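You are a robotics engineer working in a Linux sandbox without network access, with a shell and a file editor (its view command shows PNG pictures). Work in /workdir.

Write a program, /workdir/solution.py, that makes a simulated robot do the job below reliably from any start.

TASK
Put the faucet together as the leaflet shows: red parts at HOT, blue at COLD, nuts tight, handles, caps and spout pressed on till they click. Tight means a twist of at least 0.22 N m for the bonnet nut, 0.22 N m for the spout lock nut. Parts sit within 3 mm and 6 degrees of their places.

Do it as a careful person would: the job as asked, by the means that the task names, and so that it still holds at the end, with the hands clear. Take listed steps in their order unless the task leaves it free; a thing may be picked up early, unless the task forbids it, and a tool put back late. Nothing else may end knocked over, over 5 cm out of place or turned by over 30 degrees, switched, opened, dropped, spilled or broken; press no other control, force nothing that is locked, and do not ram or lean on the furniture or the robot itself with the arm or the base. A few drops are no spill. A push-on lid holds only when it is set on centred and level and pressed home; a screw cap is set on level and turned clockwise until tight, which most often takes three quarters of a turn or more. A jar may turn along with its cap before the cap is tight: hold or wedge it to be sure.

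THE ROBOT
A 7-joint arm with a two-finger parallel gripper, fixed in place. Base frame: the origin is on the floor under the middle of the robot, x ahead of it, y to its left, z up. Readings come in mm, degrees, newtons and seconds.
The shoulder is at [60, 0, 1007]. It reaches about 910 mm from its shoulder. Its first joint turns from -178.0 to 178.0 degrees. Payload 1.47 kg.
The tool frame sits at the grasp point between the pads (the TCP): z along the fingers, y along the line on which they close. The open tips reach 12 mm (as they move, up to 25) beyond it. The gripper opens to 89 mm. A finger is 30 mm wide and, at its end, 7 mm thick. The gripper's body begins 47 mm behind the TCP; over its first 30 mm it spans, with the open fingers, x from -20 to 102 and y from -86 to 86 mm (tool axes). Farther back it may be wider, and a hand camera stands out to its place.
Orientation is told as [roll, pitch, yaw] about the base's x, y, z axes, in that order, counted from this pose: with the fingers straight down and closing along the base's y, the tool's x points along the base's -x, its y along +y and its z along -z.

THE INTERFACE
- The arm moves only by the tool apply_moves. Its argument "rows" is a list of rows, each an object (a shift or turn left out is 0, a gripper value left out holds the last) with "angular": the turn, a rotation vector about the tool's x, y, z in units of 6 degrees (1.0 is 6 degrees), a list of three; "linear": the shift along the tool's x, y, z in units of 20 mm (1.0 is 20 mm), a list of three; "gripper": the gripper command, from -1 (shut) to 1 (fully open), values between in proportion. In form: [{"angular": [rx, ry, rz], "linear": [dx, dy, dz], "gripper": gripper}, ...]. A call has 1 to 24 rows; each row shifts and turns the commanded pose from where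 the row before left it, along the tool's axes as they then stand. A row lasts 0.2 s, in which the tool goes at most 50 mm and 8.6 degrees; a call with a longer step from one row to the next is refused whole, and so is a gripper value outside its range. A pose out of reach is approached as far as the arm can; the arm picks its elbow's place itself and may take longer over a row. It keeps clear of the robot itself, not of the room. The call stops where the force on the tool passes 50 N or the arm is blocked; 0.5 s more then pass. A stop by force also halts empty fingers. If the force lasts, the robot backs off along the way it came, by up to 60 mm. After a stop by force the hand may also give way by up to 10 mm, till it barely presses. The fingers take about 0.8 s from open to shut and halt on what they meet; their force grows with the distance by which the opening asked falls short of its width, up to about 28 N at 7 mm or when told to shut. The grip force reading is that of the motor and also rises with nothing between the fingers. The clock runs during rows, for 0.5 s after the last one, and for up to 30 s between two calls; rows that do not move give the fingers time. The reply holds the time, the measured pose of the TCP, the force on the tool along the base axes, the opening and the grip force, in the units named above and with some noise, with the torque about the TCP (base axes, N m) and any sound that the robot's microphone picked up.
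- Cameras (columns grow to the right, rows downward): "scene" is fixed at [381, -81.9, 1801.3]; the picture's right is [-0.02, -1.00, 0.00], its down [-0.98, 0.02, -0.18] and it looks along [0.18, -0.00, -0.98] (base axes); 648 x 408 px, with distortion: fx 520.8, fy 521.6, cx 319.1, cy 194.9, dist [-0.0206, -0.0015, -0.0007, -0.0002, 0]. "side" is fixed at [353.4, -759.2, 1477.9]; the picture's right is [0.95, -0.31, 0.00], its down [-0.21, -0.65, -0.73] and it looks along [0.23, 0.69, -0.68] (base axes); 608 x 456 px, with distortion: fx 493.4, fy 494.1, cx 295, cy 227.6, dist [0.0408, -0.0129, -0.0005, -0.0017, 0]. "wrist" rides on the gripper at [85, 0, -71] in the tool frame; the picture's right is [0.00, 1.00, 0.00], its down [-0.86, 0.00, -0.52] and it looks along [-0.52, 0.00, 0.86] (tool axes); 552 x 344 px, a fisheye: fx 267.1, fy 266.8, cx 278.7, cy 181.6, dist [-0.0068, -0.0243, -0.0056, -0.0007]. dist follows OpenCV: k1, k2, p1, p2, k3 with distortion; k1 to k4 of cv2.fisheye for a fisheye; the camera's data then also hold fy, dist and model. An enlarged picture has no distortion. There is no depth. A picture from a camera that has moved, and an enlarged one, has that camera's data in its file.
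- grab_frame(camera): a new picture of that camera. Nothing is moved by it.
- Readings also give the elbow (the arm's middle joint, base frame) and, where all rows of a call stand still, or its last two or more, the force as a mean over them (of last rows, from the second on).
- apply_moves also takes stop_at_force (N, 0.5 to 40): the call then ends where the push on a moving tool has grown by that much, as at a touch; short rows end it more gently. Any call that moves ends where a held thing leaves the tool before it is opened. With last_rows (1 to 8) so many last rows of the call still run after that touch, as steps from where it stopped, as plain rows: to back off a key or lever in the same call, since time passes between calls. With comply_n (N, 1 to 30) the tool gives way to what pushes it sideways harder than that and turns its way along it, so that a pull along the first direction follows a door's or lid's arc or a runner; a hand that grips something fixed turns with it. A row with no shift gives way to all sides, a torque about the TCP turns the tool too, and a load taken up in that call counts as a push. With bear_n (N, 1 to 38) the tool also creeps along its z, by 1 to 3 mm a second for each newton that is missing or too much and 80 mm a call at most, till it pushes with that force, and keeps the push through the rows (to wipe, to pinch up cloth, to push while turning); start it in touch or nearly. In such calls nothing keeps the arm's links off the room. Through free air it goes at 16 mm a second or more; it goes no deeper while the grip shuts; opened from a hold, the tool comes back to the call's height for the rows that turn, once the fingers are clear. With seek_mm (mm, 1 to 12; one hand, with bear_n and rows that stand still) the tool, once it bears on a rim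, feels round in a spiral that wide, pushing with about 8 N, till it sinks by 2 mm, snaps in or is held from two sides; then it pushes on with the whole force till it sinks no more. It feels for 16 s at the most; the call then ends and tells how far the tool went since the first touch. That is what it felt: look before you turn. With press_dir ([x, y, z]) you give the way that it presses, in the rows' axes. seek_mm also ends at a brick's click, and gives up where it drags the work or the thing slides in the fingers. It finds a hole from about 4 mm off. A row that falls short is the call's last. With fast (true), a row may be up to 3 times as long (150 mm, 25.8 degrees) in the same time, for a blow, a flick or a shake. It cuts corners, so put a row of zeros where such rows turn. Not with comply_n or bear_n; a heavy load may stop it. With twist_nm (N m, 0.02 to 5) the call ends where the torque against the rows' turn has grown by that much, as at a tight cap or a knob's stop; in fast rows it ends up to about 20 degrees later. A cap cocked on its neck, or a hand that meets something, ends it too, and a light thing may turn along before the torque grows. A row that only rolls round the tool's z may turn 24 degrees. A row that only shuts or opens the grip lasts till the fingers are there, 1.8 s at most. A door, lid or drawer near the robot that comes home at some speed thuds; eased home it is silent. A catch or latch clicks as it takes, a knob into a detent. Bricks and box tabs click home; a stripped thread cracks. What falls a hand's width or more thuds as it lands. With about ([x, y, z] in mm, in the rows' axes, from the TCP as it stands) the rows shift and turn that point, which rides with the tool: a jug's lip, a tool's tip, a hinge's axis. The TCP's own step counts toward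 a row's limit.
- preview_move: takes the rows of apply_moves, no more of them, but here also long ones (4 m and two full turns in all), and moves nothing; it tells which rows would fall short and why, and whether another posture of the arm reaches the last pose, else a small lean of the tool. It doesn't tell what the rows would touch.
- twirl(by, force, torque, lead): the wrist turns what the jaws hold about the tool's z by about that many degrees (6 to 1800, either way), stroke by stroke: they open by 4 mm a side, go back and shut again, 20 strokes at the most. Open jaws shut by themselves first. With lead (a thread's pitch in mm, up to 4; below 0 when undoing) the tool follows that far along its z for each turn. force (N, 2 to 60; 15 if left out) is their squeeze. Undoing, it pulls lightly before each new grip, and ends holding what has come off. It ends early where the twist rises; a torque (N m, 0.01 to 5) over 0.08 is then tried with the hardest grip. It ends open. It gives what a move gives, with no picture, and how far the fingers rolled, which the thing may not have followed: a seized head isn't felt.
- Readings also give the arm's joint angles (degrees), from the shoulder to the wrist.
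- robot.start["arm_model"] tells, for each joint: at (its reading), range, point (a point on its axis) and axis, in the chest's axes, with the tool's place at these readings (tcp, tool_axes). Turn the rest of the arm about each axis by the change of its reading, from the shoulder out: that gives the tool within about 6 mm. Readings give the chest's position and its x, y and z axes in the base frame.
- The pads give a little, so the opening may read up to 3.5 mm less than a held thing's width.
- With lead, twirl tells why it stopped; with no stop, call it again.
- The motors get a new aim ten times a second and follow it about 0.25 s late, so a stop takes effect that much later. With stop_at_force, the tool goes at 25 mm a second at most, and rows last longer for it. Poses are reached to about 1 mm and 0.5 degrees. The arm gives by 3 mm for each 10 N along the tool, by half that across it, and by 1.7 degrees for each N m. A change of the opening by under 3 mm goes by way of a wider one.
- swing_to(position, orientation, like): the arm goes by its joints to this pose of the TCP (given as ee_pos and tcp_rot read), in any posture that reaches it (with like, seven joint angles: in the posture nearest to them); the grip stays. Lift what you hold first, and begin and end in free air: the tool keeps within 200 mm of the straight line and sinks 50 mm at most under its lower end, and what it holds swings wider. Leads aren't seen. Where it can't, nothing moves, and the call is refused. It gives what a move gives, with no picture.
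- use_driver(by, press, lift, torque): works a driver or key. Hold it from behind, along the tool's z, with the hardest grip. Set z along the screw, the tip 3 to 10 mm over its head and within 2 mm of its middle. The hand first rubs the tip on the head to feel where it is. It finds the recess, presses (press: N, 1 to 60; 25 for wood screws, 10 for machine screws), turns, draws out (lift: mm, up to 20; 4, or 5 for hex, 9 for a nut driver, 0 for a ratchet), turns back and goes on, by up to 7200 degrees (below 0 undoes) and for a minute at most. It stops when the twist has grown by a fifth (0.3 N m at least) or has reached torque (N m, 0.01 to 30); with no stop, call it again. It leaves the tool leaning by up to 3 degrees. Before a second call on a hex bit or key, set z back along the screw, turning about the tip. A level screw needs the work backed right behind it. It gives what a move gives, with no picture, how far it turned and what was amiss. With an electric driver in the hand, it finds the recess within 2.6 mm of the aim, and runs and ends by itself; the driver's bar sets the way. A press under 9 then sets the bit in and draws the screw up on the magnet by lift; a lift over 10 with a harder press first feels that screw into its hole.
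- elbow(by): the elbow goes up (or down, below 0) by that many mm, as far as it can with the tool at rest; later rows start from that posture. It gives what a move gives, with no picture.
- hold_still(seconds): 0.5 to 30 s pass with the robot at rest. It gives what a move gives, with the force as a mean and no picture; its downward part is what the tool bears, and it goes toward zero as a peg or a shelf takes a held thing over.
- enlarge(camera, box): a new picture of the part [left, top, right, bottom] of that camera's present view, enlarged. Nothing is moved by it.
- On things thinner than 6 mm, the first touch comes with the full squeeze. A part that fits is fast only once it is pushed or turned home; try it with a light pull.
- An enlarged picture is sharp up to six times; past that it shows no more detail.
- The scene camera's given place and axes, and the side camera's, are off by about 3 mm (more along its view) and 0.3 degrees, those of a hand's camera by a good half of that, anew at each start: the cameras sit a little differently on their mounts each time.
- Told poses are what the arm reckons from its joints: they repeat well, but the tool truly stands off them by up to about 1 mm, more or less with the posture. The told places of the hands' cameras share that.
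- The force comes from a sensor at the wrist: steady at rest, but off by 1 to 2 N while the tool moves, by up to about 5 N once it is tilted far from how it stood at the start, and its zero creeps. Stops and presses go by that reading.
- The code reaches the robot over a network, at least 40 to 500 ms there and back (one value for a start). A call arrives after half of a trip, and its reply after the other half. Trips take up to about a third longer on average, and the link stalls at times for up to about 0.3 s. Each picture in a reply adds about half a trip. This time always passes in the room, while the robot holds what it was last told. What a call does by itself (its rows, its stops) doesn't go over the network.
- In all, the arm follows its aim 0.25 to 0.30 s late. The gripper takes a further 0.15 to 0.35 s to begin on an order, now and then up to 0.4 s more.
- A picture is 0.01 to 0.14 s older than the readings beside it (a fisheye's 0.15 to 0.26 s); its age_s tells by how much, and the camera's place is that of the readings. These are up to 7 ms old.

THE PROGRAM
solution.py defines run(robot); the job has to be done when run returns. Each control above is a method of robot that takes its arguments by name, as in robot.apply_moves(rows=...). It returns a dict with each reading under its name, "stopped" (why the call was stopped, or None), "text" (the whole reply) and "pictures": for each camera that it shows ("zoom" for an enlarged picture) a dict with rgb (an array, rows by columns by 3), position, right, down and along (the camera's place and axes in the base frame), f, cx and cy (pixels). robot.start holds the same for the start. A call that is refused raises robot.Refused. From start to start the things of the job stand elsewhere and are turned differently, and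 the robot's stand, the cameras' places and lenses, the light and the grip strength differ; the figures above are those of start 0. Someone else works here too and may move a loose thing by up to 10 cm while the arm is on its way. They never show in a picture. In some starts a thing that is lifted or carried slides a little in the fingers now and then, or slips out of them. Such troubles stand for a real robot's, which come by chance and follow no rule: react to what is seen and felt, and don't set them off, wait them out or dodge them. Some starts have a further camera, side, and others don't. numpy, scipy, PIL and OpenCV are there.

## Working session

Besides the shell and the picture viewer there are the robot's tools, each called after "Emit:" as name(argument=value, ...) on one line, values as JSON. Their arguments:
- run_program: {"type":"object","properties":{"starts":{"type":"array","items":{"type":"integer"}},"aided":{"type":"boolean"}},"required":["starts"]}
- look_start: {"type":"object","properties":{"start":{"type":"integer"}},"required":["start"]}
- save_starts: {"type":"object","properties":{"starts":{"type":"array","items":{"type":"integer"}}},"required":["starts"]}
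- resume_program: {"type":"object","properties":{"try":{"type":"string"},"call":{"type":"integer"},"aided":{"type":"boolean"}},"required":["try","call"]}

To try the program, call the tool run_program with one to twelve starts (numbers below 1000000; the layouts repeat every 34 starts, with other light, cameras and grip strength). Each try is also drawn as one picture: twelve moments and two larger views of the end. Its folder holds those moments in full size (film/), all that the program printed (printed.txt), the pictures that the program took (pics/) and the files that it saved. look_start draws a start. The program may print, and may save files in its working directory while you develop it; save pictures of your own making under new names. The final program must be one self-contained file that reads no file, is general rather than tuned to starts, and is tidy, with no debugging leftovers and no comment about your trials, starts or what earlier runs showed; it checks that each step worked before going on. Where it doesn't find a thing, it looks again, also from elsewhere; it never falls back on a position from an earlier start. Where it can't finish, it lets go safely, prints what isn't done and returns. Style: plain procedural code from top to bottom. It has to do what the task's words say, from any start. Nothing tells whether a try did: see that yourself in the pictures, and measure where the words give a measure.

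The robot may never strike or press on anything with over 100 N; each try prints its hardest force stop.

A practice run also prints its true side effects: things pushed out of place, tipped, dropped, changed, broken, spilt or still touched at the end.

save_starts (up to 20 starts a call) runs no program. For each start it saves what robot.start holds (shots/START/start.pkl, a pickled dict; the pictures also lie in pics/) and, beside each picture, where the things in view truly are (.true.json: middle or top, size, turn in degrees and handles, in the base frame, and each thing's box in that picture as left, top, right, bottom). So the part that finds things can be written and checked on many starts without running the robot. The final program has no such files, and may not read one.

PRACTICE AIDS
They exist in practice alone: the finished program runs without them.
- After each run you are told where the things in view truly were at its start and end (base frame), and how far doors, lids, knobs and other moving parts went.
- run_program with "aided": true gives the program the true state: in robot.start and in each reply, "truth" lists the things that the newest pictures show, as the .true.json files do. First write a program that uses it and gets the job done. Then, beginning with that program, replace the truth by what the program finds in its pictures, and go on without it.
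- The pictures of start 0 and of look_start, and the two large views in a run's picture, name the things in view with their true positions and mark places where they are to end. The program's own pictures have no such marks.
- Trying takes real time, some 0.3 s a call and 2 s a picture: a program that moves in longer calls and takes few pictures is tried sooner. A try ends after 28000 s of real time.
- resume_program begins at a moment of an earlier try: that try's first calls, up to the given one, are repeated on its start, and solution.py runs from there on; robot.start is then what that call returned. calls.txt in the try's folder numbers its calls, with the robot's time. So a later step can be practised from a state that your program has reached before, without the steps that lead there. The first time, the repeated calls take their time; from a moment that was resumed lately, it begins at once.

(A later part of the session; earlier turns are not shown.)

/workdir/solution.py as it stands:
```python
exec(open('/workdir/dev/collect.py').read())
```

```bash
cd /workdir && cat src/c_see.py
```

```text
# ---------------------------------------------------------------- cameras

def view_of(picture, on_hand):
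    """A picture with its camera in the deck's frame."""
    eye = S.frame.T @ (picture["position"] - S.origin)
    axes = np.array([picture["right"], picture["down"], picture["along"]]) @ S.frame
    rgb = cv2.GaussianBlur(picture["rgb"].astype(np.float32), (0, 0), 0.8) * np.float32(S.balance if on_hand else 1)
    view = SimpleNamespace(
        rgb=rgb, eye=eye, axes=axes, hand=S.axes,
        focus=np.array([picture["f"], picture.get("fy", picture["f"])]), centre=np.array([picture["cx"], picture["cy"]]),
        model=picture.get("model"), dist=picture.get("dist"))
    return remounted(view, S.mount) if on_hand else view


def remounted(view, error):
    """A view of the hand's camera, shifted and turned by an error told in the tool's frame."""
    turn = Rotation.from_rotvec(view.hand @ error[3:6], degrees=True).as_matrix()
    return SimpleNamespace(**{**vars(view), "eye": view.eye + view.hand @ error[:3], "axes": view.axes @ turn.T})


def project(view, points):
    local = (points - view.eye) @ view.axes.T
    flat = local[..., :2] / np.maximum(local[..., 2:], 1e-3)
    radius = np.linalg.norm(flat, axis=-1, keepdims=True) + 1e-9
    if view.model == "fisheye":
        angle = np.arctan(radius)
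        flat = flat / radius * angle * np.polyval([*view.dist[::-1], 1], angle ** 2)
    elif view.model:
        flat = flat * np.polyval([view.dist[1], view.dist[0], 1], np.minimum(radius, 1.2) ** 2)
    return flat * view.focus + view.centre


def sample(image, pixels):
    """The image's values at these pixels, zero outside of it."""
    pixels = np.clip(pixels, -9, 9999).astype(np.float32)
    grid = pixels.reshape(-1, pixels.shape[-2], 2)
    return cv2.remap(image, grid, None, cv2.INTER_LINEAR).reshape(*pixels.shape[:-1], -1)


def in_picture(view, pixels):
    return ((pixels > 2) & (pixels < np.array(view.rgb.shape[1::-1]) - 3)).all(axis=-1)


def grab(camera):
    return view_of(S.robot.grab_frame(camera=camera)["pictures"][camera], camera == "wrist")


def zoom(points):
    """An enlarged picture of the hand's camera that shows these points."""
    pixels = project(S.lens, (np.asarray(points) - S.tcp) @ S.axes)
    low, high = pixels.min(axis=0), pixels.max(axis=0)
    size = np.array(S.lens.rgb.shape[1::-1])
    middle, half = np.clip((low + high) / 2, 30, size - 30), np.maximum((high - low) / 2 + 4, 30)
    box = np.r_[np.maximum(middle - half, 0), np.minimum(middle + half, size)]
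    reply = S.robot.enlarge(camera="wrist", box=[int(side) for side in box])
    return view_of(reply["pictures"]["zoom"], True)


def around(place, radius):
    """Points on the outline of a ball, as the hand's camera sees it."""
    return place + radius * np.vstack([S.axes @ S.lens.axes[:2].T @ [a, b] for a, b in ((1, 0), (-1, 0), (0, 1), (0, -1))])


def in_sight(eye, place, things):
    return distances(place + np.linspace(4, 200, 50)[:, None] * unit(eye - place), things).min() > 2


def look_at(place, distance, turn=0.0, slant=0.0, screens=None):
    """Brings the hand's camera to look at a place, `slant` off the vertical from the side `turn` if it can."""
    things, balls = solids(), hand_balls(WIDE_OPEN)
    wanted = about("z", outward(place) + turn) @ about("y", slant) @ -UP
    options = []
    for side, lean in product(range(-120, 121, 20), range(-12, 63, 6)):
        axes = hand_axes(outward(place) + side, lean)
        sight = axes @ about("y", -18) @ UP
        pose = make_pose(place - distance * sight - axes @ S.lens.eye, outward(place) + side, lean)
        options.append((np.linalg.norm(sight - wanted) + abs(side - turn) / 600, pose, place - distance * sight))
    for _, pose, eye in sorted(options, key=lambda option: option[0]):
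        if reachable(pose) and room(pose, balls, things) > 20 and (screens is None or in_sight(eye, place, screens)):
            travel(pose, WIDE_OPEN)
            return
    raise Trouble("no place to look from")


# ---------------------------------------------------------------- fitting outlines to edges

def circle(centre, radius, start=0, end=360, count=36):
    """Points of a level circle, each with its tangent."""
    angles = np.radians(start + (end - start) * (np.arange(count) + 0.5) / count)
    spokes = np.c_[np.cos(angles), np.sin(angles), 0 * angles]
    return np.c_[centre + radius * spokes, np.cross(UP, spokes)]


def line(start, end, count=10):
    points = np.linspace(start, end, count + 2)[1:-1]
    return np.c_[points, np.tile(unit(np.subtract(end, start)), (count, 1))]


def placed(outline, origin, axes):
    return np.c_[outline[:, :3] @ axes.T + origin, outline[:, 3:] @ axes.T]


def find_edges(view, outline, reach):
    """The strongest edges within `reach` of an outline: pixels, and normals in mm a pixel (zero if none)."""
    pixels = project(view, outline[:, :3])
    along = unit(project(view, outline[:, :3] + 0.1 * outline[:, 3:]) - pixels)
    normals = along[:, ::-1] * [1, -1]
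    scale = view.focus[0] / np.mean((outline[:, :3] - view.eye) @ view.axes[2])
    half = int(np.clip(2 * reach * scale, 4, 120))
    offsets = np.arange(-half, half + 1) / 2
    probes = pixels[:, None] + offsets[:, None] * normals[:, None]
    colours = np.sqrt(sample(view.rgb, probes) * 255 + 200)
    slope = np.linalg.norm(colours[:, 2:] - colours[:, :-2], axis=2)
    best = (slope * (1 - 0.5 * np.abs(offsets[1:-1]) / offsets[-1])).argmax(axis=1)
    inner = np.clip(best, 1, slope.shape[1] - 2)
    before, peak, after = (slope[np.arange(len(best)), inner + step] for step in (-1, 0, 1))
    offset = offsets[inner + 1] + 0.25 * np.clip((before - after) / np.minimum(before - 2 * peak + after, -1e-6), -2, 2)
    good = in_picture(view, probes).all(axis=1) & (peak > 2.5) & (best == inner)
    return pixels + offset[:, None] * normals, normals / scale * good[:, None]


def fit(model, start, reaches, spread):
    """Fits a model, which gives (view, outline) pairs for its values, to the pictures' edges.

    `spread` tells how far each value may be expected to be from its start. Gives the values
    and the share of the outlines' points that lie on an edge.
    """
    start = values = np.array(start, float)
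    for reach in reaches:
        edges = [find_edges(view, outline, reach) for view, outline in model(values)]

        def misses(values):
            return np.concatenate([((project(view, outline[:, :3]) - pixels) * normals).sum(axis=1)
                                   for (view, outline), (pixels, normals) in zip(model(values), edges)])

        def costs(values):
            soft = reach / 5
            miss = misses(values) / soft
            return np.r_[np.sign(miss) * np.sqrt(np.log1p(miss ** 2)), 2 * (values - start) / spread]

        values = least_squares(costs, values, max_nfev=8).x
    pixel = np.concatenate([np.linalg.norm(normals, axis=1) for _, normals in edges])
    return values, np.mean((np.abs(misses(values)) < 0.3 + 0.9 * pixel) & (pixel > 0))


def edge_field(view, place, blur):
    """The way the edges run at each pixel, as a doubled angle that weighs 1 on clear edges."""
    scale = view.focus[0] / ((place - view.eye) @ view.axes[2])
    colours = cv2.GaussianBlur(np.sqrt(view.rgb * 255 + 200), (0, 0), max(0.5 * blur * scale, 0.3))
    dy, dx = (slope * scale * blur for slope in np.gradient(colours, axis=(0, 1)))
    strength = (dx * dx + dy * dy).sum(axis=2) + 30
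    field = np.dstack([(dy * dy - dx * dx).sum(axis=2), -2 * (dx * dy).sum(axis=2)]) / strength[..., None]
    return cv2.GaussianBlur(field.astype(np.float32), (0, 0), max(0.5 * blur * scale, 0.3))


def match(view, field, outline, shifts):
    """How well an outline lies on the edges for each of these shifts of it."""
    pixels = project(view, outline[:, :3])
    x, y = unit(project(view, outline[:, :3] + 0.1 * outline[:, 3:]) - pixels).T
    found = sample(field, project(view, shifts.reshape(-1, 1, 3) + outline[:, :3]))
    return (found * np.c_[x * x - y * y, 2 * x * y]).sum(axis=2).mean(axis=1).reshape(shifts.shape[:-1])


# ---------------------------------------------------------------- the deck

def shades(colours):
    """How red, blue and white colours are."""
    red, green, blue = np.moveaxis(colours, -1, 0)
    total = red + green + blue + 30
    return (red - 1.5 * green) / total, (blue - red) / total, colours.min(axis=-1) / (colours.max(axis=-1) + 40)


def level_grid(xs, ys, height):
    x, y = np.meshgrid(xs, ys, indexing="ij")
    return np.stack([x, y, np.full(x.shape, height)], axis=-1)


def deck_top():
    """Points on the plain white of the deck."""
    return level_grid(np.linspace(-22, 46, 5), [-134, -60, -45, 45, 60, 134], DECK).reshape(-1, 3)


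def spot_deck(view, middle, span):
    """The deck's place and turn from a red and a blue label on a white top, or None."""
    grid = level_grid(middle[0] + np.arange(-span, span, 2.0), middle[1] + np.arange(-span, span, 2.0), DECK)
    red, blue, _ = shades(sample(view.rgb, project(view, grid)))
    labels = []
    for mask in (red > 0.1, blue > 0.04):
        count, blobs, stats, _ = cv2.connectedComponentsWithStats(mask.astype(np.uint8))
        labels.append([grid[blobs == k].mean(axis=0) for k in range(1, count) if 20 < stats[k, 4] < 400])
    beside = level_grid(np.linspace(-30, 40, 5), [-175, -160, 160, 175], DECK).reshape(-1, 3)
    best, best_score = None, 0.12
    for hot, cold in product(*labels):
        misfit = abs(np.linalg.norm(hot - cold) - 203)
        if misfit < 14:
            turn = bearing(hot - cold) - 90
            origin = (hot + cold) / 2 + about("z", turn) @ [35, 0, -DECK]
            on, off = (shades(sample(view.rgb, project(view, origin + points @ about("z", turn).T)))[2]
                       for points in (deck_top(), beside))
            score = np.percentile(on, 20) - np.median(off) - misfit / 200
            if score > best_score:
                best, best_score = (origin, turn), score
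    return best


def deck_outline():
    corners = [(-39.8, -15), (-30, -15), (-30, 15), (-39.8, 15)]
    lines = [line([-41.8, -80, DECK], [-41.8, 80, DECK], 24), line([54.2, -140, DECK], [54.2, 140, DECK], 30),
             circle([*ROD_HOLE, DECK], 3.65, count=12), circle([*MIDDLE, 858], 6.55, count=16)]
    for _, y in (HOT, COLD):
        lines += [line([a[0], y + a[1], DECK], [b[0], y + b[1], DECK], 6) for a, b in zip(corners, corners[1:] + corners)]
        lines += [line([-42, 141.9 * np.sign(y), DECK], [54, 141.9 * np.sign(y), DECK], 14), circle([0, y, 822], 10.4, count=20)]
    return np.vstack(lines)


def search_deck():
    """Looks for the deck with the fixed cameras, and then with the hand's from several sides."""
    fixed = [camera for camera in ("scene", "side") if camera in S.robot.start["pictures"]]
    for direction in (None, 0, 50, -50, 100, -100):
        if direction is not None:
            swing(make_pose(S.shoulder + about("z", direction) @ [330, 0, 130], direction, 40))
        for camera in fixed + ["wrist"]:
            found = spot_deck(grab(camera), S.shoulder + [200, 0, 0], 800)
            if found:
                return found
    raise Trouble("the deck was not found")


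def measure_deck():
    """Finds the deck, makes it the frame, and learns how the hand's camera sits."""
    move_frame(*search_deck())
    centre = np.array([0, 0, DECK])
    swing(make_pose(np.array([-150, 0, 1080.0]), outward(centre), 10))
    outline, views = deck_outline(), []
    for turn, slant, distance in ((0, 0, 330), (-80, 20, 270), (80, 20, 270)):
        look_at(centre + [-25, 0, 0], distance, turn, slant)
        if not views:
            found = spot_deck(grab("wrist"), centre, 220)
            if not found:
                raise Trouble("the deck was not found again from near by")
            move_frame(*found)
        views.append(zoom(np.vstack([outline[:, :3] + shift for shift in ([9, 9, 0], [-9, -9, 0])])))

    def model(values):
        deck = placed(outline, np.r_[values[6:8], 0], about("z", values[8]))
        return [(remounted(view, values), deck) for view in views]

    field, shifts = edge_field(views[0], centre, 1.5), level_grid(*[np.arange(-14, 15, 1.5)] * 2, 0)
    scores = {turn: match(views[0], field, placed(outline, 0, about("z", turn)), shifts) for turn in np.arange(-7, 7.1, 0.7)}
    turn = max(scores, key=lambda turn: scores[turn].max())
    start = np.r_[np.zeros(6), shifts.reshape(-1, 3)[scores[turn].argmax(), :2], turn]
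    values, share = fit(model, start, (5, 3, 2, 1), np.array([2, 2, 2, 0.3, 0.3, 0.3, 9, 9, 3]))
    if share < 0.5:
        raise Trouble("the deck could not be measured")
    white = np.median(sample(views[0].rgb, project(views[0], deck_top())), axis=0)
    S.mount, S.balance = values[:6], white.mean() / white
    move_frame(values[6:8], values[8])


def begin(robot):
    S.robot, S.origin, S.frame, S.mount, S.balance = robot, np.zeros(3), np.eye(3), np.zeros(6), np.ones(3)
    S.loose, S.fitted, S.stands, S.held, S.clicked = [], [], [], None, False
    note(robot.hold_still(seconds=0.5))
    S.lens = grab("wrist")
    S.lens.eye, S.lens.axes = (S.lens.eye - S.tcp) @ S.axes, S.lens.axes @ S.axes
```

```bash
cd /workdir && cat src/d_parts.py src/da_find.py src/e_grasp.py
```

```text
# ---------------------------------------------------------------- the parts

def kind(count, width, low, high, rise, bulk, rims, walls=(), lowest=None, turns=None):
    """A kind of part; heights count from its foot.

    width: what the fingers close on. low, high: the span in which the finger tips may
    end, and lowest: the same if it is only set down on the table. rise: the middle of the
    grip over the tips. turns: the hand's headings, if only some will do. bulk: (radius,
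    top) of columns that enclose it. rims: (radius, height, arc) of the circles that show,
    the arc being 1 for the side near the camera, -1 for the far side and 0 for all round.
    walls: (radius, bottom, top) of the cylinders whose sides show.
    """
    return SimpleNamespace(count=count, width=width, low=low, high=high, rise=rise, bulk=bulk, rims=rims,
                           walls=walls, lowest=lowest or low, turns=turns)


KINDS = {
    "ring": kind(3, 54, 1.0, 4.6, 3, [(27, 8)], [(14.8, 8, 0), (26.8, 7.8, -1), (26.9, 0.2, 1)]),
    "cartridge": kind(2, 8, 36, 48, 11, [(9, 32), (4, 62)],
                      [(8.7, 31.8, 0), (2.8, 62, 0), (8.75, 24, 1), (8.75, 6, 1)], [(4, 36, 60)]),
    "bonnet nut": kind(2, 35, 5, 13, 7, [(18, 22)], [(5, 21.8, 0), (17.6, 20.6, 0)]),
    "lock nut": kind(1, 35, 2, 7.5, 4, [(18, 12)], [(14.55, 12, 0), (17.6, 12, -1)]),
    "bell": kind(2, 44.5, 14, 24, 9, [(26, 7), (22.5, 35)], [(5.3, 35, 0), (22, 34.3, 0)]),
    "collar": kind(1, 44.5, 8, 14, 6, [(26, 7), (22.5, 22)], [(9.3, 22, 0), (22, 21.4, 0)]),
    "handle": kind(2, 43.2, 5, 8.5, 11, [(28.5, 23), (12, 26)], [(5.15, 26, 0), (10.5, 26, 0)],
                   lowest=1.5, turns=(45, 135, 225, 315)),
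    "cap": kind(2, 17.6, 7, 10.5, 3, [(9, 14)], [(8.65, 12.85, -1), (8.75, 6, 1)], lowest=1.5),
    "rod": kind(1, 15, 103, 114, 8, [(7.5, 122)], [(7.3, 121, -1)], [(7.5, 108, 120), (3, 50, 90)]),
    "spout": kind(1, 21, 0, 0, 0, [], [], [(14, 2, 58)], turns=(0,)),
}


# (shade, radius, height) of circles on each kind of part; "own" is red or blue.
LOOKS = {
    "ring": [("dark", 18, 8), ("dark", 24, 8), ("lit", 3, 0)],
    "cartridge": [("own", 6.6, 32), ("not own", 1.2, 62)],
    "bonnet nut": [("gold", 11, 22), ("dark", 2.2, 22)],
    "lock nut": [("pale", 16.2, 12), ("not pale", 4, 0)],
    "bell": [("pale", 9, 35), ("pale", 16, 35), ("dark", 2.2, 35)],
    "collar": [("pale", 15, 22), ("not pale", 6, 22)],
    "handle": [("pale", 7.8, 26)],
    "cap": [("own", 6, 14), ("own", 1.5, 14)],
    "rod": [("pale", 3, 122)],
}


def make_part(name, foot, turn=0.0, colour=None):
    return SimpleNamespace(kind=name, colour=colour, foot=np.array(foot, float), axes=about("z", turn), upright=True)


def moved(part, origin, axes):
    """The part as it is told in a frame in which its present frame has this origin and these axes."""
    return SimpleNamespace(**{**vars(part), "foot": origin + axes @ part.foot, "axes": axes @ part.axes})


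def spout_curve(angles):
    """Points on the middle line of the spout's bend, from its foot; 0 is over the socket."""
    angles = np.radians(angles)
    return np.c_[45 * np.cos(angles) - 45, 0 * angles, 78 + 45 * np.sin(angles)]


def balls_of(part):
    """A part as balls [x, y, z, radius]."""
    if part.kind == "spout":
        balls = np.vstack([np.linspace([0, 0, 8, 14], [0, 0, 70, 14], 5), np.c_[spout_curve(np.arange(0, 181, 15)), [11] * 13]])
    else:
        balls = np.vstack([np.c_[circle([0, 0, height], radius - 3, count=10)[:, :3], [3] * 10]
                           for radius, top in KINDS[part.kind].bulk
                           for height in np.linspace(3, top - 3, int(top / 16) + 2)])
    return np.c_[part.foot + balls[:, :3] @ part.axes.T, balls[:, 3]]


def tube(points, radius, eye):
    """The two sides of a tube along these points, as seen from `eye`."""
    along = unit(np.gradient(points, axis=0))
    across = unit(np.cross(along, points - eye)) * np.reshape(radius, (-1, 1))
    return np.vstack([np.c_[side, unit(np.gradient(side, axis=0))] for side in (points + across, points - across)])


def outline_of(part, eye=None):
    """The edges that a part shows to a camera at `eye`; without one, the rims that show from any side."""
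    spec = KINDS[part.kind]
    if eye is None:
        lines = [circle([0, 0, height], radius, count=24) for radius, height, arc in spec.rims if arc <= 0]
        return placed(np.vstack(lines), part.foot, part.axes)
    eye = (eye - part.foot) @ part.axes
    lines = []
    for radius, height, arc in spec.rims:
        middle, half = bearing(eye) + 180 * (arc < 0), 80 if arc else 180
        lines.append(circle([0, 0, height], radius, middle - half, middle + half, 20 if arc else 36))
    lines += [tube(np.linspace([0, 0, low], [0, 0, top], 8), radius, eye) for radius, low, top in spec.walls]
    if part.kind == "handle":
        arm = np.array([[14, 0, 17.5], [16.5, 0, 17.5], [19, 0, 17.5], [21.5, 0, 17.5], [24, 0, 17.5]])
        lines += [tube(arm @ about("z", turn).T, [3.3, 3.5, 4.0, 4.9, 5.4], eye) for turn in (0, 90, 180, 270)]
    if part.kind == "spout":
        lines.append(tube(spout_curve(np.linspace(0, 170, 24)), 10.5, eye))
    return placed(np.vstack(lines), part.foot, part.axes)


# ---------------------------------------------------------------- finding the parts

def shade_masks(view):
    red, green, blue = np.moveaxis(view.rgb, -1, 0)
    total = red + green + blue + 30
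    light = view.rgb.mean(axis=2) / np.percentile(view.rgb.mean(axis=2), 80)
    masks = {"dark": light < 0.4, "lit": light > 0.35, "gold": green - blue > 0.165 * total,
             "red": (red - 1.5 * green > 0.18 * total) & (green - blue < 0.13 * total), "blue": blue - red > 0.1 * total,
             "pale": (np.ptp(view.rgb, axis=2) < 0.1 * total) & (light > 0.25)}
    masks.update({"not " + shade: ~masks[shade] for shade in ("red", "blue", "pale")})
    return {shade: mask.astype(np.float32) for shade, mask in masks.items()}


def refine(part, views, reaches=(2.5, 1.2)):
    """A standing part, shifted and turned to fit the pictures, and how well it fits."""
    def shifted_part(values):
        return make_part(part.kind, part.foot + [*values[:2], 0], bearing(part.axes[:, 0]) + values[2], part.colour)

    def model(values):
        return [(view, outline_of(shifted_part(values), view.eye)) for view in views]

    values, share = fit(model, np.zeros(3), reaches, np.array([6, 6, 15 if KINDS[part.kind].turns else 0.01]))
    return shifted_part(values), share


def best_turn(part, view, field, turns):
    options = [make_part(part.kind, part.foot, turn, part.colour) for turn in turns]
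    return max(options, key=lambda option: match(view, field, outline_of(option, view.eye), np.zeros((1, 3)))[0])


def spot(view, feet, names):
    """The parts of these kinds that stand at some of these places; each has a score."""
    masks, field = shade_masks(view), edge_field(view, feet.mean(axis=0), 1.2)
    found = []
    for name in names:
        for colour in ("red", "blue") if LOOKS[name][0][0] == "own" else (None,):
            places = feet
            for shade, radius, height in LOOKS[name]:
                if len(places):
                    probes = places[:, None] + circle([0, 0, height], radius, count=8)[:, :3]
                    share = sample(masks[shade.replace("own", str(colour))], project(view, probes)).mean(axis=(1, 2))
                    places = places[share > (0.45 if name == "cartridge" else 0.7)]
            if not len(places):
                continue
            places, middle = places[:30000], places.mean(axis=0)
            scores = match(view, field, outline_of(make_part(name, middle)), places - middle)
            for _ in range(KINDS[name].count + 2):
                if scores.max() < 0.3:
                    break
                part = make_part(name, places[scores.argmax()], colour=colour)
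                scores[np.linalg.norm(places - part.foot, axis=1) < 15] = 0
                if name == "handle":
                    part = best_turn(part, view, field, range(0, 90, 5))
                part, share = refine(part, [view])
                part.score = (share + match(view, field, outline_of(part, view.eye), np.zeros((1, 3)))[0]) / 2
                found.append(part)
    return found


def free_table(middle, span, step=2.0):
    """Places on the table about a middle at which a part can stand."""
    feet = level_grid(*[np.arange(-span, span, step) + at for at in middle[:2]], TABLE).reshape(-1, 3)
    feet = feet[(feet[:, 0] > -290) & (feet[:, 0] < 250) & (np.abs(feet[:, 1]) < 350)]
    return feet[distances(feet + 5 * UP, solids(S.loose + S.fitted)) > 5]


# ---------------------------------------------------------------- choosing a grasp

def grasp_pose(part, heading, lean, side, low):
    """The pose in which the fingers hold an upright part, `side` off the pads' middle; or None."""
    spec, axes = KINDS[part.kind], hand_axes(heading, lean)
    if part.kind == "spout":
        touch = part.foot + part.axes @ spout_curve([20 + abs(lean)])[0]
        return make_pose(touch - axes @ [side, 0, tip_reach(spec.width) - 16], heading, lean)
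    edge = side - spec.rise * np.tan(np.radians(lean))
    height = low + (16 + edge * np.sign(lean)) * abs(np.sin(np.radians(lean)))
    if height > spec.high or abs(edge) > 11 or (spec.turns and abs(lean) > 25):
        return None
    return make_pose(part.foot + height * UP - axes @ [edge, 0, tip_reach(spec.width)], heading, lean)


def headings_for(part):
    turns = KINDS[part.kind].turns
    return np.arange(0, 360, 15.0) if turns is None else bearing(part.axes[:, 0]) + np.array(turns)


def in_hand(part, pose):
    """The part in the tool's frame, for the hand at a pose."""
    axes = hand_axes(*pose[3:])
    return moved(part, -axes.T @ pose[:3], axes.T)


def holding_pose(held, foot, heading):
    """The pose that stands a held part upright with its foot at a place."""
    lean = np.degrees(np.arctan2(held.axes[0, 2], -held.axes[2, 2]))
    return make_pose(foot - hand_axes(heading, lean) @ held.foot, heading, lean)


def lane_room(pose, lane, balls, things):
    """The least gap on the hand's way from a pose along a lane; the lane's end must be well clear."""
    if not (reachable(pose) and reachable(shifted(pose, lane))):
        return -1
    least = np.inf
    for share in (0, 1, 0.2, 0.45, 0.7):
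        least = min(least, room(shifted(pose, share * lane), balls, things) - 8 * (share == 1))
        if least < 0:
            break
    return least


def grasps(part, for_seat):
    """The ways to take a part that have room, the better ones first."""
    spec, things = KINDS[part.kind], solids([part], over=part.foot[2] + 1)
    options = []
    leans = (0, 12, -12, 22, -22, 32, 42, 52) if part.kind != "spout" else (20, 30, 36, 42, 48, 54)
    for heading, lean, side in product(headings_for(part), leans, (0,) if spec.turns else (0, -8, 8)):
        pose = grasp_pose(part, heading, lean, side, spec.low if for_seat else spec.lowest)
        if pose is not None and reachable(pose):
            options.append((abs(lean) / 4 + abs(side) / 2 + abs(pose[3] - S.pose[3]) / 150, pose))
    options.sort(key=lambda option: option[0])
    rise = 48 if part.kind == "spout" else 68 if part.kind == "rod" else max(68 - spec.low, 40)
    for slack, gap in ((14, 5), (8, 1.5)):
        balls = hand_balls(spec.width + slack)
        for _, pose in options:
            lanes = [(rise * UP, balls)]
            if pose[4] and part.kind not in ("rod", "spout"):
                along = hand_axes(*pose[3:])[:, 2]
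                lanes.append((along * rise / along[2], np.vstack([balls, balls_of(in_hand(part, pose))])))
            for lane, bulk in lanes:
                if lane_room(pose, lane, bulk, things) > gap:
                    yield SimpleNamespace(pose=pose, lane=lane, opening=spec.width + slack)
                    break
```

```bash
cd /workdir && cat dev/collect.py dev/mock.py dev/t_plan.py dev/data.py dev/geo.py dev/mont.py dev/t_det.py; ls runs; ls runs/018_start*/ | head -30
```

```text
import pickle,json,sys,time
sys.path.insert(0,'/workdir/dev')
for f in 'a_base b_space c_see d_parts e_grasp'.split(): exec(open(f'/workdir/src/{f}.py').read())
NAMES={'base ring':'ring','red cartridge':'cartridge','blue cartridge':'cartridge','tall trim bell':'bell','low spout collar':'collar','bonnet nut':'bonnet nut','cross handle':'handle','red index cap':'cap','blue index cap':'cap','spout lock nut':'lock nut','lift rod':'rod'}
def run(robot):
    import geo
    t0=time.time()
    begin(robot)
    st=[i for i in range(20) if np.allclose(pickle.load(open(f'/workdir/shots/{i}/start.pkl','rb'))['ee_pos'],robot.start['ee_pos'],atol=.5)][0]
    shots=[]; z0=zoom
    def zoom2(p):
        v=z0(p); shots.append((S.tag,v,S.pose.copy(),S.tcp.copy(),S.opening)); return v
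    globals()['zoom']=zoom2; S.tag='deck'
    measure_deck()
    o,yaw,R=geo.deckframe(st)
    print('start',st,'deck',(S.origin[:2]-o).round(1),round(bearing(S.frame[:,0])-np.degrees(yaw),2),'mount',S.mount.round(2),'t',round(time.time()-t0))
    for t in geo.alltruth(st):
        if t['name'] in NAMES:
            c=S.frame.T@(np.array(t['centre'])-S.origin)
            S.loose.append(make_part(NAMES[t['name']],[c[0],c[1],744 if t['name']=='lift rod' else 740],t['yaw']-bearing(S.frame[:,0]),t['name'].split()[0] if t['name'].split()[0] in('red','blue') else None))
    S.loose.append(make_part('spout',[55,-250,748]))
    S.stands=[block(-71,79,227,273,766),block(42,79,231,269,791),column((55,-250),23,748)]
    for c in ((60,250),(-150,215),(-150,0),(-150,-215),(50,-250)):
        c=np.r_[c,760.]; S.tag='survey'
        look_at(c,350); zoom(around(c,150))
    rng=np.random.default_rng(st); idx=[i for i,p in enumerate(S.loose) if p.kind in('rod','spout')]
    idx+=list(rng.permutation([i for i,p in enumerate(S.loose) if p.kind not in('rod','spout')])[:6])
    for i in sorted(idx,key=lambda i:S.loose[i].foot[1]):
        p=S.loose[i]; g=next(grasps(p,True),None) or next(grasps(p,False),None)
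        if g is None: print('no grasp',p.kind,p.foot); continue
        try: travel(shifted(g.pose,g.lane),g.opening)
        except Trouble as e: print('trouble',e,p.kind,p.foot,g); continue
        S.tag=('hover',i); b=balls_of(p)[:,:3]; zoom(np.vstack([around(q,14) for q in b]))
    for s in shots: s[1].rgb=np.clip(s[1].rgb+.5,0,255).astype(np.uint8)
    pickle.dump(dict(shots=shots,loose=S.loose,mount=S.mount,shoulder=S.shoulder),open('data.pkl','wb'))
    print('time',round(time.time()-t0))
import sys,pickle,time; sys.path.insert(0,'/workdir/dev')
import geo
for f in 'a_base b_space c_see d_parts e_grasp'.split(): exec(open(f'/workdir/src/{f}.py').read())
NAMES={'base ring':'ring','red cartridge':'cartridge','blue cartridge':'cartridge','tall trim bell':'bell','low spout collar':'collar','bonnet nut':'bonnet nut','cross handle':'handle','red index cap':'cap','blue index cap':'cap','spout lock nut':'lock nut','lift rod':'rod'}
class Mock:
    def __init__(s,i):
        s.start=pickle.load(open(f'/workdir/shots/{i}/start.pkl','rb')); s.p=np.array(s.start['ee_pos']); s.R=about('xyz',s.start['tcp_rot'])@FINGERS_DOWN; s.o=88.8; s.rows=0
    def rep(s): return {'opening':s.o,'chest position':[0,0,1007],'ee_pos':s.p.copy(),'tcp_rot':Rotation.from_matrix(s.R@FINGERS_DOWN).as_euler('xyz',degrees=True),'text':'','stopped':None}
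    def hold_still(s,**k): return s.rep()
    def grab_frame(s,camera): return s.start
    def swing_to(s,position,orientation,like): s.p=np.array(position); s.R=about('xyz',orientation)@FINGERS_DOWN; return s.rep()
    def apply_moves(s,rows,**k):
        for r in rows:
            s.rows+=1; l=np.array(r.get('linear',[0,0,0]))*20; a=np.array(r.get('angular',[0,0,0]))*6
            assert np.linalg.norm(l)<=50 and np.linalg.norm(a)<=8.6
            s.p=s.p+s.R@l; s.R=s.R@Rotation.from_rotvec(a,degrees=True).as_matrix()
            if 'gripper' in r: s.o=(r['gripper']+1)*44.4
        return s.rep()
def setup(i):
    m=Mock(i); begin(m); o,yaw,R=geo.deckframe(i); move_frame(o,np.degrees(yaw))
    swing(make_pose(np.array([-150, 0, 1080.0]), outward(np.zeros(3)), 10))
    L=[]
    for t in geo.alltruth(i):
        if t['name'] in NAMES:
            c=S.frame.T@(np.array(t['centre'])-S.origin)
            L.append(make_part(NAMES[t['name']],[c[0],c[1],744 if t['name']=='lift rod' else 740],t['yaw']-bearing(S.frame[:,0]),t['name'].split()[0] if t['name'].split()[0] in('red','blue') else None))
    L.append(make_part('spout',[55,-250,748])); S.loose=L
    S.stands=[block(-71,79,227,273,766),block(42,79,231,269,791),column((55,-250),23,748)]
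    return m
exec(open('/workdir/dev/mock.py').read())
for i in range(20):
    m=setup(i); t=time.time(); out=[]
    for turn, slant, distance in ((0, 0, 330), (-80, 20, 270), (80, 20, 270)):
        look_at(np.array([-25,0,DECK]), distance, turn, slant); out.append(S.pose[3:].round().tolist())
    for c in ((60,250),(-150,215),(-150,0),(-150,-215),(50,-250)):
        look_at(np.r_[c,760.],350); out.append(S.pose[3:].round().tolist())
    print(i,len(S.loose),out,round(time.time()-t,1)); out=[]
    for p in S.loose:
        t=time.time(); g=next(grasps(p,True),None) or next(grasps(p,False),None)
        if g is None: out.append(('NONE',p.kind,p.foot[:2].round().tolist())); continue
        try: travel(shifted(g.pose,g.lane),g.opening)
        except Trouble as e: out.append(('NOWAY',p.kind,p.foot[:2].round().tolist(),g.pose.round().tolist()))
        if g.pose[4] or time.time()-t>1 or g.opening<KINDS[p.kind].width+10: out.append((p.kind,p.foot[:2].round().tolist(),g.pose[3:].round().tolist(),g.opening,round(time.time()-t,1)))
    print('    ',out)
import sys,pickle,time,glob; sys.path.insert(0,'/workdir/dev')
import geo
from PIL import Image
for f in sorted(glob.glob('/workdir/src/*.py')): exec(open(f).read())
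def datasets():
    for f in sorted(glob.glob('/workdir/runs/01[78]_*/data.pkl')):
        d=pickle.load(open(f,'rb'))
        for s in d['shots']: s[1].rgb=s[1].rgb.astype(np.float32)
        yield f.split('/')[-2],d
def drawn(view,outlines,col=(0,255,0)):
    im=np.clip(view.rgb,0,255).astype(np.uint8).copy()
    for o in outlines:
        for u in project(view,o[:,:3]):
            if np.abs(u).max()<4000: cv2.circle(im,(int(round(u[0]*8)),int(round(u[1]*8))),10,col,-1,cv2.LINE_AA,3)
    return im
def sheet(ims,cols,scale=1,out='/workdir/pics/m.png'):
    h=max(i.shape[0] for i in ims); w=max(i.shape[1] for i in ims); W=np.zeros((h*((len(ims)+cols-1)//cols),w*cols,3),np.uint8)
    for j,i in enumerate(ims): W[j//cols*h:j//cols*h+i.shape[0],j%cols*w:j%cols*w+i.shape[1]]=i
    Image.fromarray(cv2.resize(W,None,fx=scale,fy=scale,interpolation=cv2.INTER_AREA)).save(out)
np.set_printoptions(suppress=True,linewidth=200,precision=2)
def balanced():
    for name,d in datasets():
        v=d['shots'][0][1]; w=np.median(sample(v.rgb,project(v,deck_top())),0)
        for s in d['shots']: s[1].rgb=s[1].rgb*(w.mean()/w).astype(np.float32)
        S.loose=[];S.fitted=[];S.stands=[block(-71,79,227,273,766),block(42,79,231,269,791),column((55,-250),23,748)]
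        yield name,d
import numpy as np, cv2, json, pickle
from PIL import Image
def load(path):
    c=json.load(open(path+'.json')); c={k:(np.array(v,float) if isinstance(v,list) else v) for k,v in c.items()}
    c['rgb']=np.array(Image.open(path+'.png').convert('RGB')); return c
def axes(c): return np.array([c['right'],c['down'],c['along']],float)
def project(c,P):
    P=np.asarray(P,float); q=(P-np.asarray(c['position']))@axes(c).T
    x=q[...,0]/q[...,2]; y=q[...,1]/q[...,2]; fy=c.get('fy',c['f'])
    m=c.get('model')
    if m=='fisheye':
        r=np.hypot(q[...,0],q[...,1])+1e-12; th=np.arctan2(r,q[...,2]); k=c['dist']
        td=th*(1+k[0]*th**2+k[1]*th**4+k[2]*th**6+k[3]*th**8); x=q[...,0]/r*td; y=q[...,1]/r*td
    elif m=='radial':
        k1,k2,p1,p2,k3=c['dist']; r2=x*x+y*y; g=1+k1*r2+k2*r2**2+k3*r2**3
        x,y=x*g+2*p1*x*y+p2*(r2+2*x*x), y*g+p1*(r2+2*y*y)+2*p2*x*y
    return np.stack([c['f']*x+c['cx'],fy*y+c['cy']],-1)
def ray(c,uv):
    uv=np.asarray(uv,float).reshape(-1,1,2); K=np.array([[c['f'],0,c['cx']],[0,c.get('fy',c['f']),c['cy']],[0,0,1]])
    m=c.get('model')
    if m=='fisheye': n=cv2.fisheye.undistortPoints(uv,K,np.array(c['dist'],float))
    elif m=='radial': n=cv2.undistortPoints(uv,K,np.array(c['dist'],float))
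    else: n=cv2.undistortPoints(uv,K,None)
    n=n.reshape(-1,2); d=np.c_[n,np.ones(len(n))]@axes(c); return d/np.linalg.norm(d,axis=1)[:,None]
def onplane(c,uv,z):
    d=ray(c,uv); p=np.asarray(c['position']); return p+d*((z-p[2])/d[:,2])[:,None]
def tri(obs):
    A=np.zeros((3,3)); b=np.zeros(3)
    for c,uv in obs:
        d=ray(c,uv)[0]; M=np.eye(3)-np.outer(d,d); A+=M; b+=M@np.asarray(c['position'])
    return np.linalg.solve(A,b)
def ortho(c,origin,yaw,z,xr,yr,res):
    # picture: up = +x of the frame, left = +y
    xs=np.arange(xr[1],xr[0],-res); ys=np.arange(yr[1],yr[0],-res)
    X,Y=np.meshgrid(xs,ys,indexing='ij'); cs,sn=np.cos(yaw),np.sin(yaw)
    P=np.stack([origin[0]+cs*X-sn*Y,origin[1]+sn*X+cs*Y,np.full_like(X,z)],-1)
    uv=project(c,P).astype(np.float32)
    return cv2.remap(c['rgb'],uv[...,0],uv[...,1],cv2.INTER_CUBIC)
def truth(i):
    return json.load(open(f'/workdir/shots/{i}/pics/000_scene.true.json'))['things']
def alltruth(i):
    T={}
    for c in ('scene','side','wrist'):
        try: t=json.load(open(f'/workdir/shots/{i}/pics/000_{c}.true.json'))
        except Exception: continue
        for th in t['things']: T[(th['name'],tuple(th['centre']))]=th
    return list(T.values())
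def deckframe(i):
    rod=[t for t in alltruth(i) if t['name']=='lift rod'][0]; yaw=np.radians(rod['yaw']+90)
    R=np.array([[np.cos(yaw),-np.sin(yaw)],[np.sin(yaw),np.cos(yaw)]])
    return np.array(rod['centre'][:2])-R@[60,250],yaw,R
import sys,glob
from PIL import Image, ImageDraw
def mont(files,cols=2,out='/workdir/pics/m.png',scale=1):
    ims=[Image.open(f).convert('RGB') for f in files]
    ims=[i.resize((int(i.width*scale),int(i.height*scale)),Image.LANCZOS) for i in ims]
    w=max(i.width for i in ims); h=max(i.height for i in ims)
    W=Image.new('RGB',(w*cols,h*((len(ims)+cols-1)//cols)))
    for j,i in enumerate(ims):
        ImageDraw.Draw(i).text((3,3),files[j].split('/')[-1],fill=(0,255,0)); W.paste(i,((j%cols)*w,(j//cols)*h))
    W.save(out)
if __name__=='__main__':
    d=sorted(glob.glob(f'/workdir/runs/{int(sys.argv[1]):03d}_*'))[0]; cols=int(sys.argv[2]); sc=float(sys.argv[3])
    f=sorted(glob.glob(d+'/pics/*.png')); sel=sys.argv[4:]
    if len(sel)==1 and ':' in sel[0]:
        a,b=sel[0].split(':'); f=[x for x in f if int(a)<=int(x.split('/')[-1].split('_')[0])<=int(b)]
    elif sel: f=[x for x in f if str(int(x.split('/')[-1].split('_')[0])) in sel]
    print([x.split('/')[-1] for x in f]); mont(f,cols,scale=sc)
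exec(open('/workdir/dev/data.py').read())
from collections import defaultdict
C=[(60,250),(-150,215),(-150,0),(-150,-215),(50,-250)]
best=defaultdict(list); false=defaultdict(list)
for name,d in balanced():
    t=time.time(); found=[]
    for c,(tag,v,*_) in zip(C,[s for s in d['shots'] if s[0]=='survey']):
        found+=spot(v,free_table(np.array(c),190),[k for k in LOOKS if k!='rod'])
    for p in d['loose']:
        if p.kind in('rod','spout'): continue
        m=[f for f in found if f.kind==p.kind and f.colour==p.colour and np.hypot(*(f.foot-p.foot)[:2])<6]
        best[p.kind].append(max([f.score for f in m]+[0]))
        if best[p.kind][-1]<.55: print('  weak',name,p.kind,p.foot,best[p.kind][-1])
        if p.kind=='handle' and m: e=wrap(bearing(max(m,key=lambda f:f.score).axes[:,0])-bearing(p.axes[:,0]),90); best['yaw'].append(abs(e))
    for f in found:
        m=[p for p in d['loose'] if f.kind==p.kind and f.colour==p.colour and np.hypot(*(f.foot-p.foot)[:2])<6]
        if not m:
            n=min(d['loose'],key=lambda p:np.hypot(*(f.foot-p.foot)[:2])); dist=np.hypot(*(f.foot-n.foot)[:2])
            false[f.kind].append((round(float(f.score),2),n.kind if dist<25 else f.foot[:2].round().tolist()))
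    print(name,round(time.time()-t,1))
for k in best: print(k,np.sort(best[k])[[0,1,2,len(best[k])//2,-1]],'false',sorted(false[k],key=lambda x:-x[0])[:6])
002_start0
003_start0
004_start13
005_start13
006_start13
007_start13
008_start13
009_start13
010_start13
011_start13
012_start13
013_start13
014_start13
015_start13
016_start1
016_start8
017_start1
017_start8
018_start0
018_start13
018_start14
018_start18
018_start3
018_start5
018_start6
018_start7
runs/018_start0/:
calls.txt
data.pkl
film
film.png
pics
printed.txt
solution.py

runs/018_start13/:
calls.txt
data.pkl
film
film.png
pics
printed.txt
solution.py

runs/018_start14/:
calls.txt
data.pkl
film
film.png
pics
printed.txt
solution.py

runs/018_start18/:
calls.txt
data.pkl
```

View /workdir/start0/pics/000_scene.png

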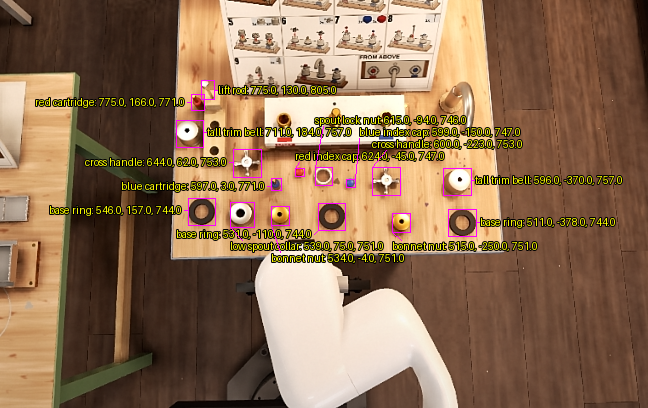

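View /workdir/start0/pics/000_side.png

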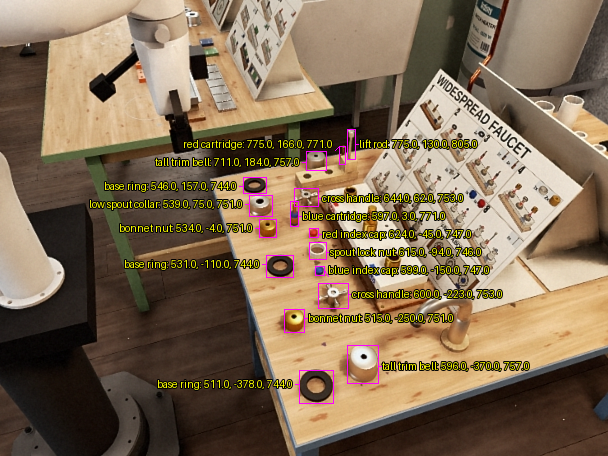

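```bash
cd /workdir && cat dev/base.py dev/exp_core.py; cat runs/012_start13/solution.py | head -80; tail -30 runs/012_start13/printed.txt | cut -c1-400
```

```text
import numpy as np, cv2
from scipy.spatial.transform import Rotation as Rot
R0=np.diag([-1.,1.,-1.])
class S: pass
def rotm(rpy): return Rot.from_euler('xyz',rpy,degrees=True).as_matrix()@R0
def rpy(R): return Rot.from_matrix(R@R0).as_euler('xyz',degrees=True)
def note(r):
    if 'ee_pos' in r: S.r=r; S.p=np.array(r['ee_pos']); S.R=rotm(r['tcp_rot'])
    return r
def show(r,tag=''):
    print(tag,'|',r['text'].replace('\n','; '),'| stopped',r['stopped'],list(r.get('pictures',{})))
def rows_to(p,R,mm=40,deg=8,g=None,p0=None,Ra=None):
    p0=S.p if p0 is None else p0; Ra=S.R if Ra is None else Ra
    w=Rot.from_matrix(Ra.T@R).as_rotvec(); d=np.asarray(p,float)-p0
    n=max(1,int(np.ceil(max(np.linalg.norm(d)/mm,np.degrees(np.linalg.norm(w))/deg))))
    rows=[]
    for i in range(n):
        Ri=Ra@Rot.from_rotvec(w*i/n).as_matrix()
        row={'linear':list(Ri.T@d/n/20),'angular':list(np.degrees(w)/n/6)}
        if g is not None: row['gripper']=g
        rows.append(row)
    return rows
def go(robot,p,R=None,mm=40,deg=8,g=None,**k):
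    R=S.R if R is None else R
    rows=rows_to(p,R,mm,deg,g)
    for i in range(0,len(rows),24):
        r=note(robot.apply_moves(rows=rows[i:i+24],**k))
        if r['stopped']: break
    return r
def grip(robot,g): return note(robot.apply_moves(rows=[{'gripper':g}]))
def proj(c,P):
    q=(np.asarray(P,float)-np.asarray(c['position']))@np.array([c['right'],c['down'],c['along']]).T
    if c.get('model')=='fisheye':
        r=np.hypot(q[0],q[1])+1e-12; th=np.arctan2(r,q[2]); k=c['dist']
        td=th*(1+k[0]*th**2+k[1]*th**4+k[2]*th**6+k[3]*th**8); x=q[0]/r*td; y=q[1]/r*td
    else: x,y=q[0]/q[2],q[1]/q[2]
    return np.array([c['f']*x+c['cx'],c['f']*y+c['cy']])
def wristcam(robot):
    c=dict(robot.start['pictures']['wrist']); Rs=rotm(robot.start['tcp_rot']); ps=np.array(robot.start['ee_pos'])
    M=S.R@Rs.T
    c['position']=S.p+M@(c['position']-ps)
    for k in('right','down','along'): c[k]=M@c[k]
    return c
def zoom(robot,cam,P,half):
    c=wristcam(robot) if cam=='wrist' else robot.start['pictures'][cam]
    u=proj(c,P); h,w=c['rgb'].shape[:2]; hh=half*h/w
    b=[max(0,u[0]-half),max(0,u[1]-hh),min(w,u[0]+half),min(h,u[1]+hh)]
    return robot.enlarge(camera=cam,box=[int(round(x)) for x in b])
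def short(r,tag=''):
    keys=['clock','ee_pos','tcp_rot','ft_force','mean force','ft_torque','opening','finger_force','joint angles']
    extra=[l[:70] for l in r['text'].split('\n') if not any(l.startswith(k) for k in keys+['chest','elbow','joints allow'])]
    print(tag,'|',' '.join(str(r[k]) for k in keys if k in r),'|',extra)
def Rz(d): return Rot.from_euler('z',d,degrees=True).as_matrix()
def Ry(d): return Rot.from_euler('y',d,degrees=True).as_matrix()
def deck(robot):
    rod=[t for t in robot.start['truth'] if t['name']=='lift rod'][0]; S.yaw=rod['yaw']+90
    S.o=np.array(rod['centre'][:2]+[0.])-Rz(S.yaw)@[60,250,0]
def W(x,y,z): return S.o+Rz(S.yaw)@[x,y,z]
def tool(az,lean=0):
    "camera side of the hand toward azimuth az (deck frame)"
    return Rz(S.yaw+az+180)@R0@Ry(lean)
def sync(): S.cp=S.p.copy(); S.cR=S.R.copy()
def mv(robot,p,R=None,mm=40,deg=8,g=None,settle=0,**k):
    R=S.cR if R is None else R
    rows=rows_to(p,R,mm,deg,g,S.cp,S.cR)+[{}]*settle
    S.cp=np.array(p,float); S.cR=R
    for i in range(0,len(rows),24):
        r=note(robot.apply_moves(rows=rows[i:i+24],**k))
        if r['stopped'] or 'out of reach' in r['text']: sync(); break
    return r
def swing(robot,p,R,j7):
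    az=np.degrees(np.arctan2(p[1],p[0]-60))
    r=note(robot.swing_to(position=list(p),orientation=list(rpy(R)),like=[az,10,0,100,0,70,j7])); S.cp=np.array(p,float); S.cR=R
    return r
def opening(mm): return float(np.clip(mm/44.4-1,-1,1))
def tip(o): return -29.5+np.sqrt(55**2-(o/2-8)**2)
np.set_printoptions(suppress=True,linewidth=200)
exec(open('/workdir/dev/base.py').read())
import glob
def boxpts(lo,hi,step):
    ax=[np.linspace(a,b,max(2,int(np.ceil((b-a)/step))+1)) for a,b in zip(lo,hi)]
    G=np.stack(np.meshgrid(*ax,indexing='ij'),-1).reshape(-1,3)
    return G[(np.isclose(G,lo)|np.isclose(G,hi)).any(1)]
def T(robot,name,k=0):
    return [t for t in S.truth if t['name']==name][k]
def DD(P): return Rz(-S.yaw)@(np.array(P)-S.o)
def pos(robot,name,k=0): return DD(np.array(T(robot,name,k)['centre'])+[-1,0,0])
def dz(): return DD(S.p).round(1)
def servo(robot,P,n=4):
    for i in range(n):
        e=P-S.p
        if np.hypot(e[0],e[1])<0.35: break
        mv(robot,S.cp+[e[0]*.8,e[1]*.8,0],settle=1)
def pick(robot,c,width,tips,az,extra=12,safe=930):
    mv(robot,[S.cp[0],S.cp[1],safe]); z=740+tips+tip(width)
    mv(robot,W(c[0],c[1],safe),tool(az),g=opening(width+extra))
    mv(robot,W(c[0],c[1],z+6),settle=1); servo(robot,W(c[0],c[1],z+6)); mv(robot,S.cp-[0,0,6],mm=6,settle=1)
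    short(grip(robot,-1),'grip'); S.below=S.p[2]-740
    short(mv(robot,S.cp+[0,0,40],mm=20,settle=3),'lift')
    zoom(robot,'wrist',S.p+[0,0,-15],110)
    mv(robot,[S.cp[0],S.cp[1],safe])
def above(robot,x,y,zb,az,safe=930):
    mv(robot,W(x,y,max(safe,zb+S.below+5)),tool(az)); mv(robot,W(x,y,zb+S.below+3),mm=25,settle=1); servo(robot,W(x,y,zb+S.below+3))
    print(' above',dz())
def down(robot,zb,f=5,mm=3):
    r=mv(robot,[S.cp[0],S.cp[1],zb+S.below],mm=mm,stop_at_force=f); short(r,'down'); print('   bottom at',round(S.p[2]-S.below,1),dz())
def letgo(robot,w,safe=930):
    grip(robot,opening(w+10)); mv(robot,[S.cp[0],S.cp[1],safe],mm=25)
def begin(robot):
    note(robot.start); sync(); S.yaw=45; S.o=np.array([553.4,314.8,0])
    import json
    S.truth=json.load(open('/workdir/shots/13/pics/000_scene.true.json'))['things']
def report(robot,names):
    r=robot.grab_frame(camera='side')
    for t in r.get('truth',[]):
        if t['name'] in names: print('   T',t['name'],DD(t['centre']).round(1),t['foot_top_z'],t['yaw'],t['tilt'])
def resumed(robot):
    import json
    note(robot.hold_still(seconds=0.5)); sync(); S.yaw=45; S.o=np.array([553.4,314.8,0])
    robot.start=dict(S.r); robot.start['pictures']={c:robot.grab_frame(camera=c)['pictures'][c] for c in ('wrist','side')}
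    S.truth=json.load(open('/workdir/shots/13/pics/000_scene.true.json'))['things']
def azim(): x=Rz(-S.yaw)@S.R[:,0]; return round(np.degrees(np.arctan2(x[1],x[0])),1)
def press(robot,depth,f,mm=1):
    r=mv(robot,S.cp-[0,0,depth],mm=mm,stop_at_force=f); short(r,f'press {f}'); print('   bottom at',round(S.p[2]-S.below,1))
exec(open('/workdir/dev/exp_core.py').read())
def run(robot):
    resumed(robot)
    swing(robot,W(-100,100,950),tool(90),-90)
    S.truth=robot.grab_frame(camera='side')['truth']
    print([(t['name'],DD(t['centre']).round(0).tolist()) for t in S.truth])
    pick(robot,[-0.8-.7,196.3+.7],44,8,90,extra=14); above(robot,0,101.6,862,135)
    if S.r['opening']<30: return
    down(robot,842,4); press(robot,5,10); report(robot,['cross handle']); letgo(robot,56)
    for nm,y in (('red index cap',101.6),('blue index cap',-101.6)):
        S.truth=robot.grab_frame(camera='side')['truth']+robot.grab_frame(camera='scene')['truth']
        pick(robot,pos(robot,nm),17.6,7,90); above(robot,0,y,873,90)
        if S.r['opening']<10: return
        down(robot,860,3)
        for f in (5,10,15): press(robot,6,f)
        report(robot,[nm]); letgo(robot,18); zoom(robot,'side',W(0,y,860),40)
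    mv(robot,W(60,250,960),tool(180-60)); 
    mv(robot,W(60,250,890),settle=3); zoom(robot,'wrist',W(60,250,840),90)
    zoom(robot,'side',W(60,250,810),60)
    pick(robot,[60,250],15,108,120,safe=980)
    zoom(robot,'side',S.p-[0,0,60],70); zoom(robot,'wrist',S.p-[0,0,60],110)
    report(robot,['lift rod'])
[('base ring', [2.0, 100.0, 802.0]), ('base ring', [1.0, -1.0, 802.0]), ('base ring', [1.0, -103.0, 802.0]), ('tall trim bell', [8.0, 107.0, 843.0]), ('blue cartridge', [1.0, -102.0, 829.0]), ('tall trim bell', [2.0, -102.0, 823.0]), ('low spout collar', [1.0, -0.0, 817.0]), ('lift rod', [61.0, 249.0, 805.0]), ('bonnet nut', [1.0, 101.0, 823.0]), ('cross handle', [-165.0, 123.0, 753.0]), ('red ind
grip | 725.9 [413.0, 453.6, 771.3] [-0.1, -0.1, -45.0] [-1.0, -0.8, -0.4] [-1.01, -0.73, -0.46] [0.12, -0.16, -0.01] 0.0 17.9 [46.7, 34.9, 6.1, 102.5, -5.3, 42.9, -79.4] | ['stops so far: 1, the hardest at 81 N']
lift | 727.5 [413.3, 452.7, 812.0] [-0.1, -0.1, -45.0] [-1.0, -0.9, -0.6] [-1.02, -0.94, -0.31] [0.14, -0.15, 0.0] 0.0 18.1 [47.9, 30.5, 4.8, 102.0, -3.4, 47.7, -80.7] | ['stops so far: 1, the hardest at 81 N']
 above [ -0.6 101.5 896.4]
```

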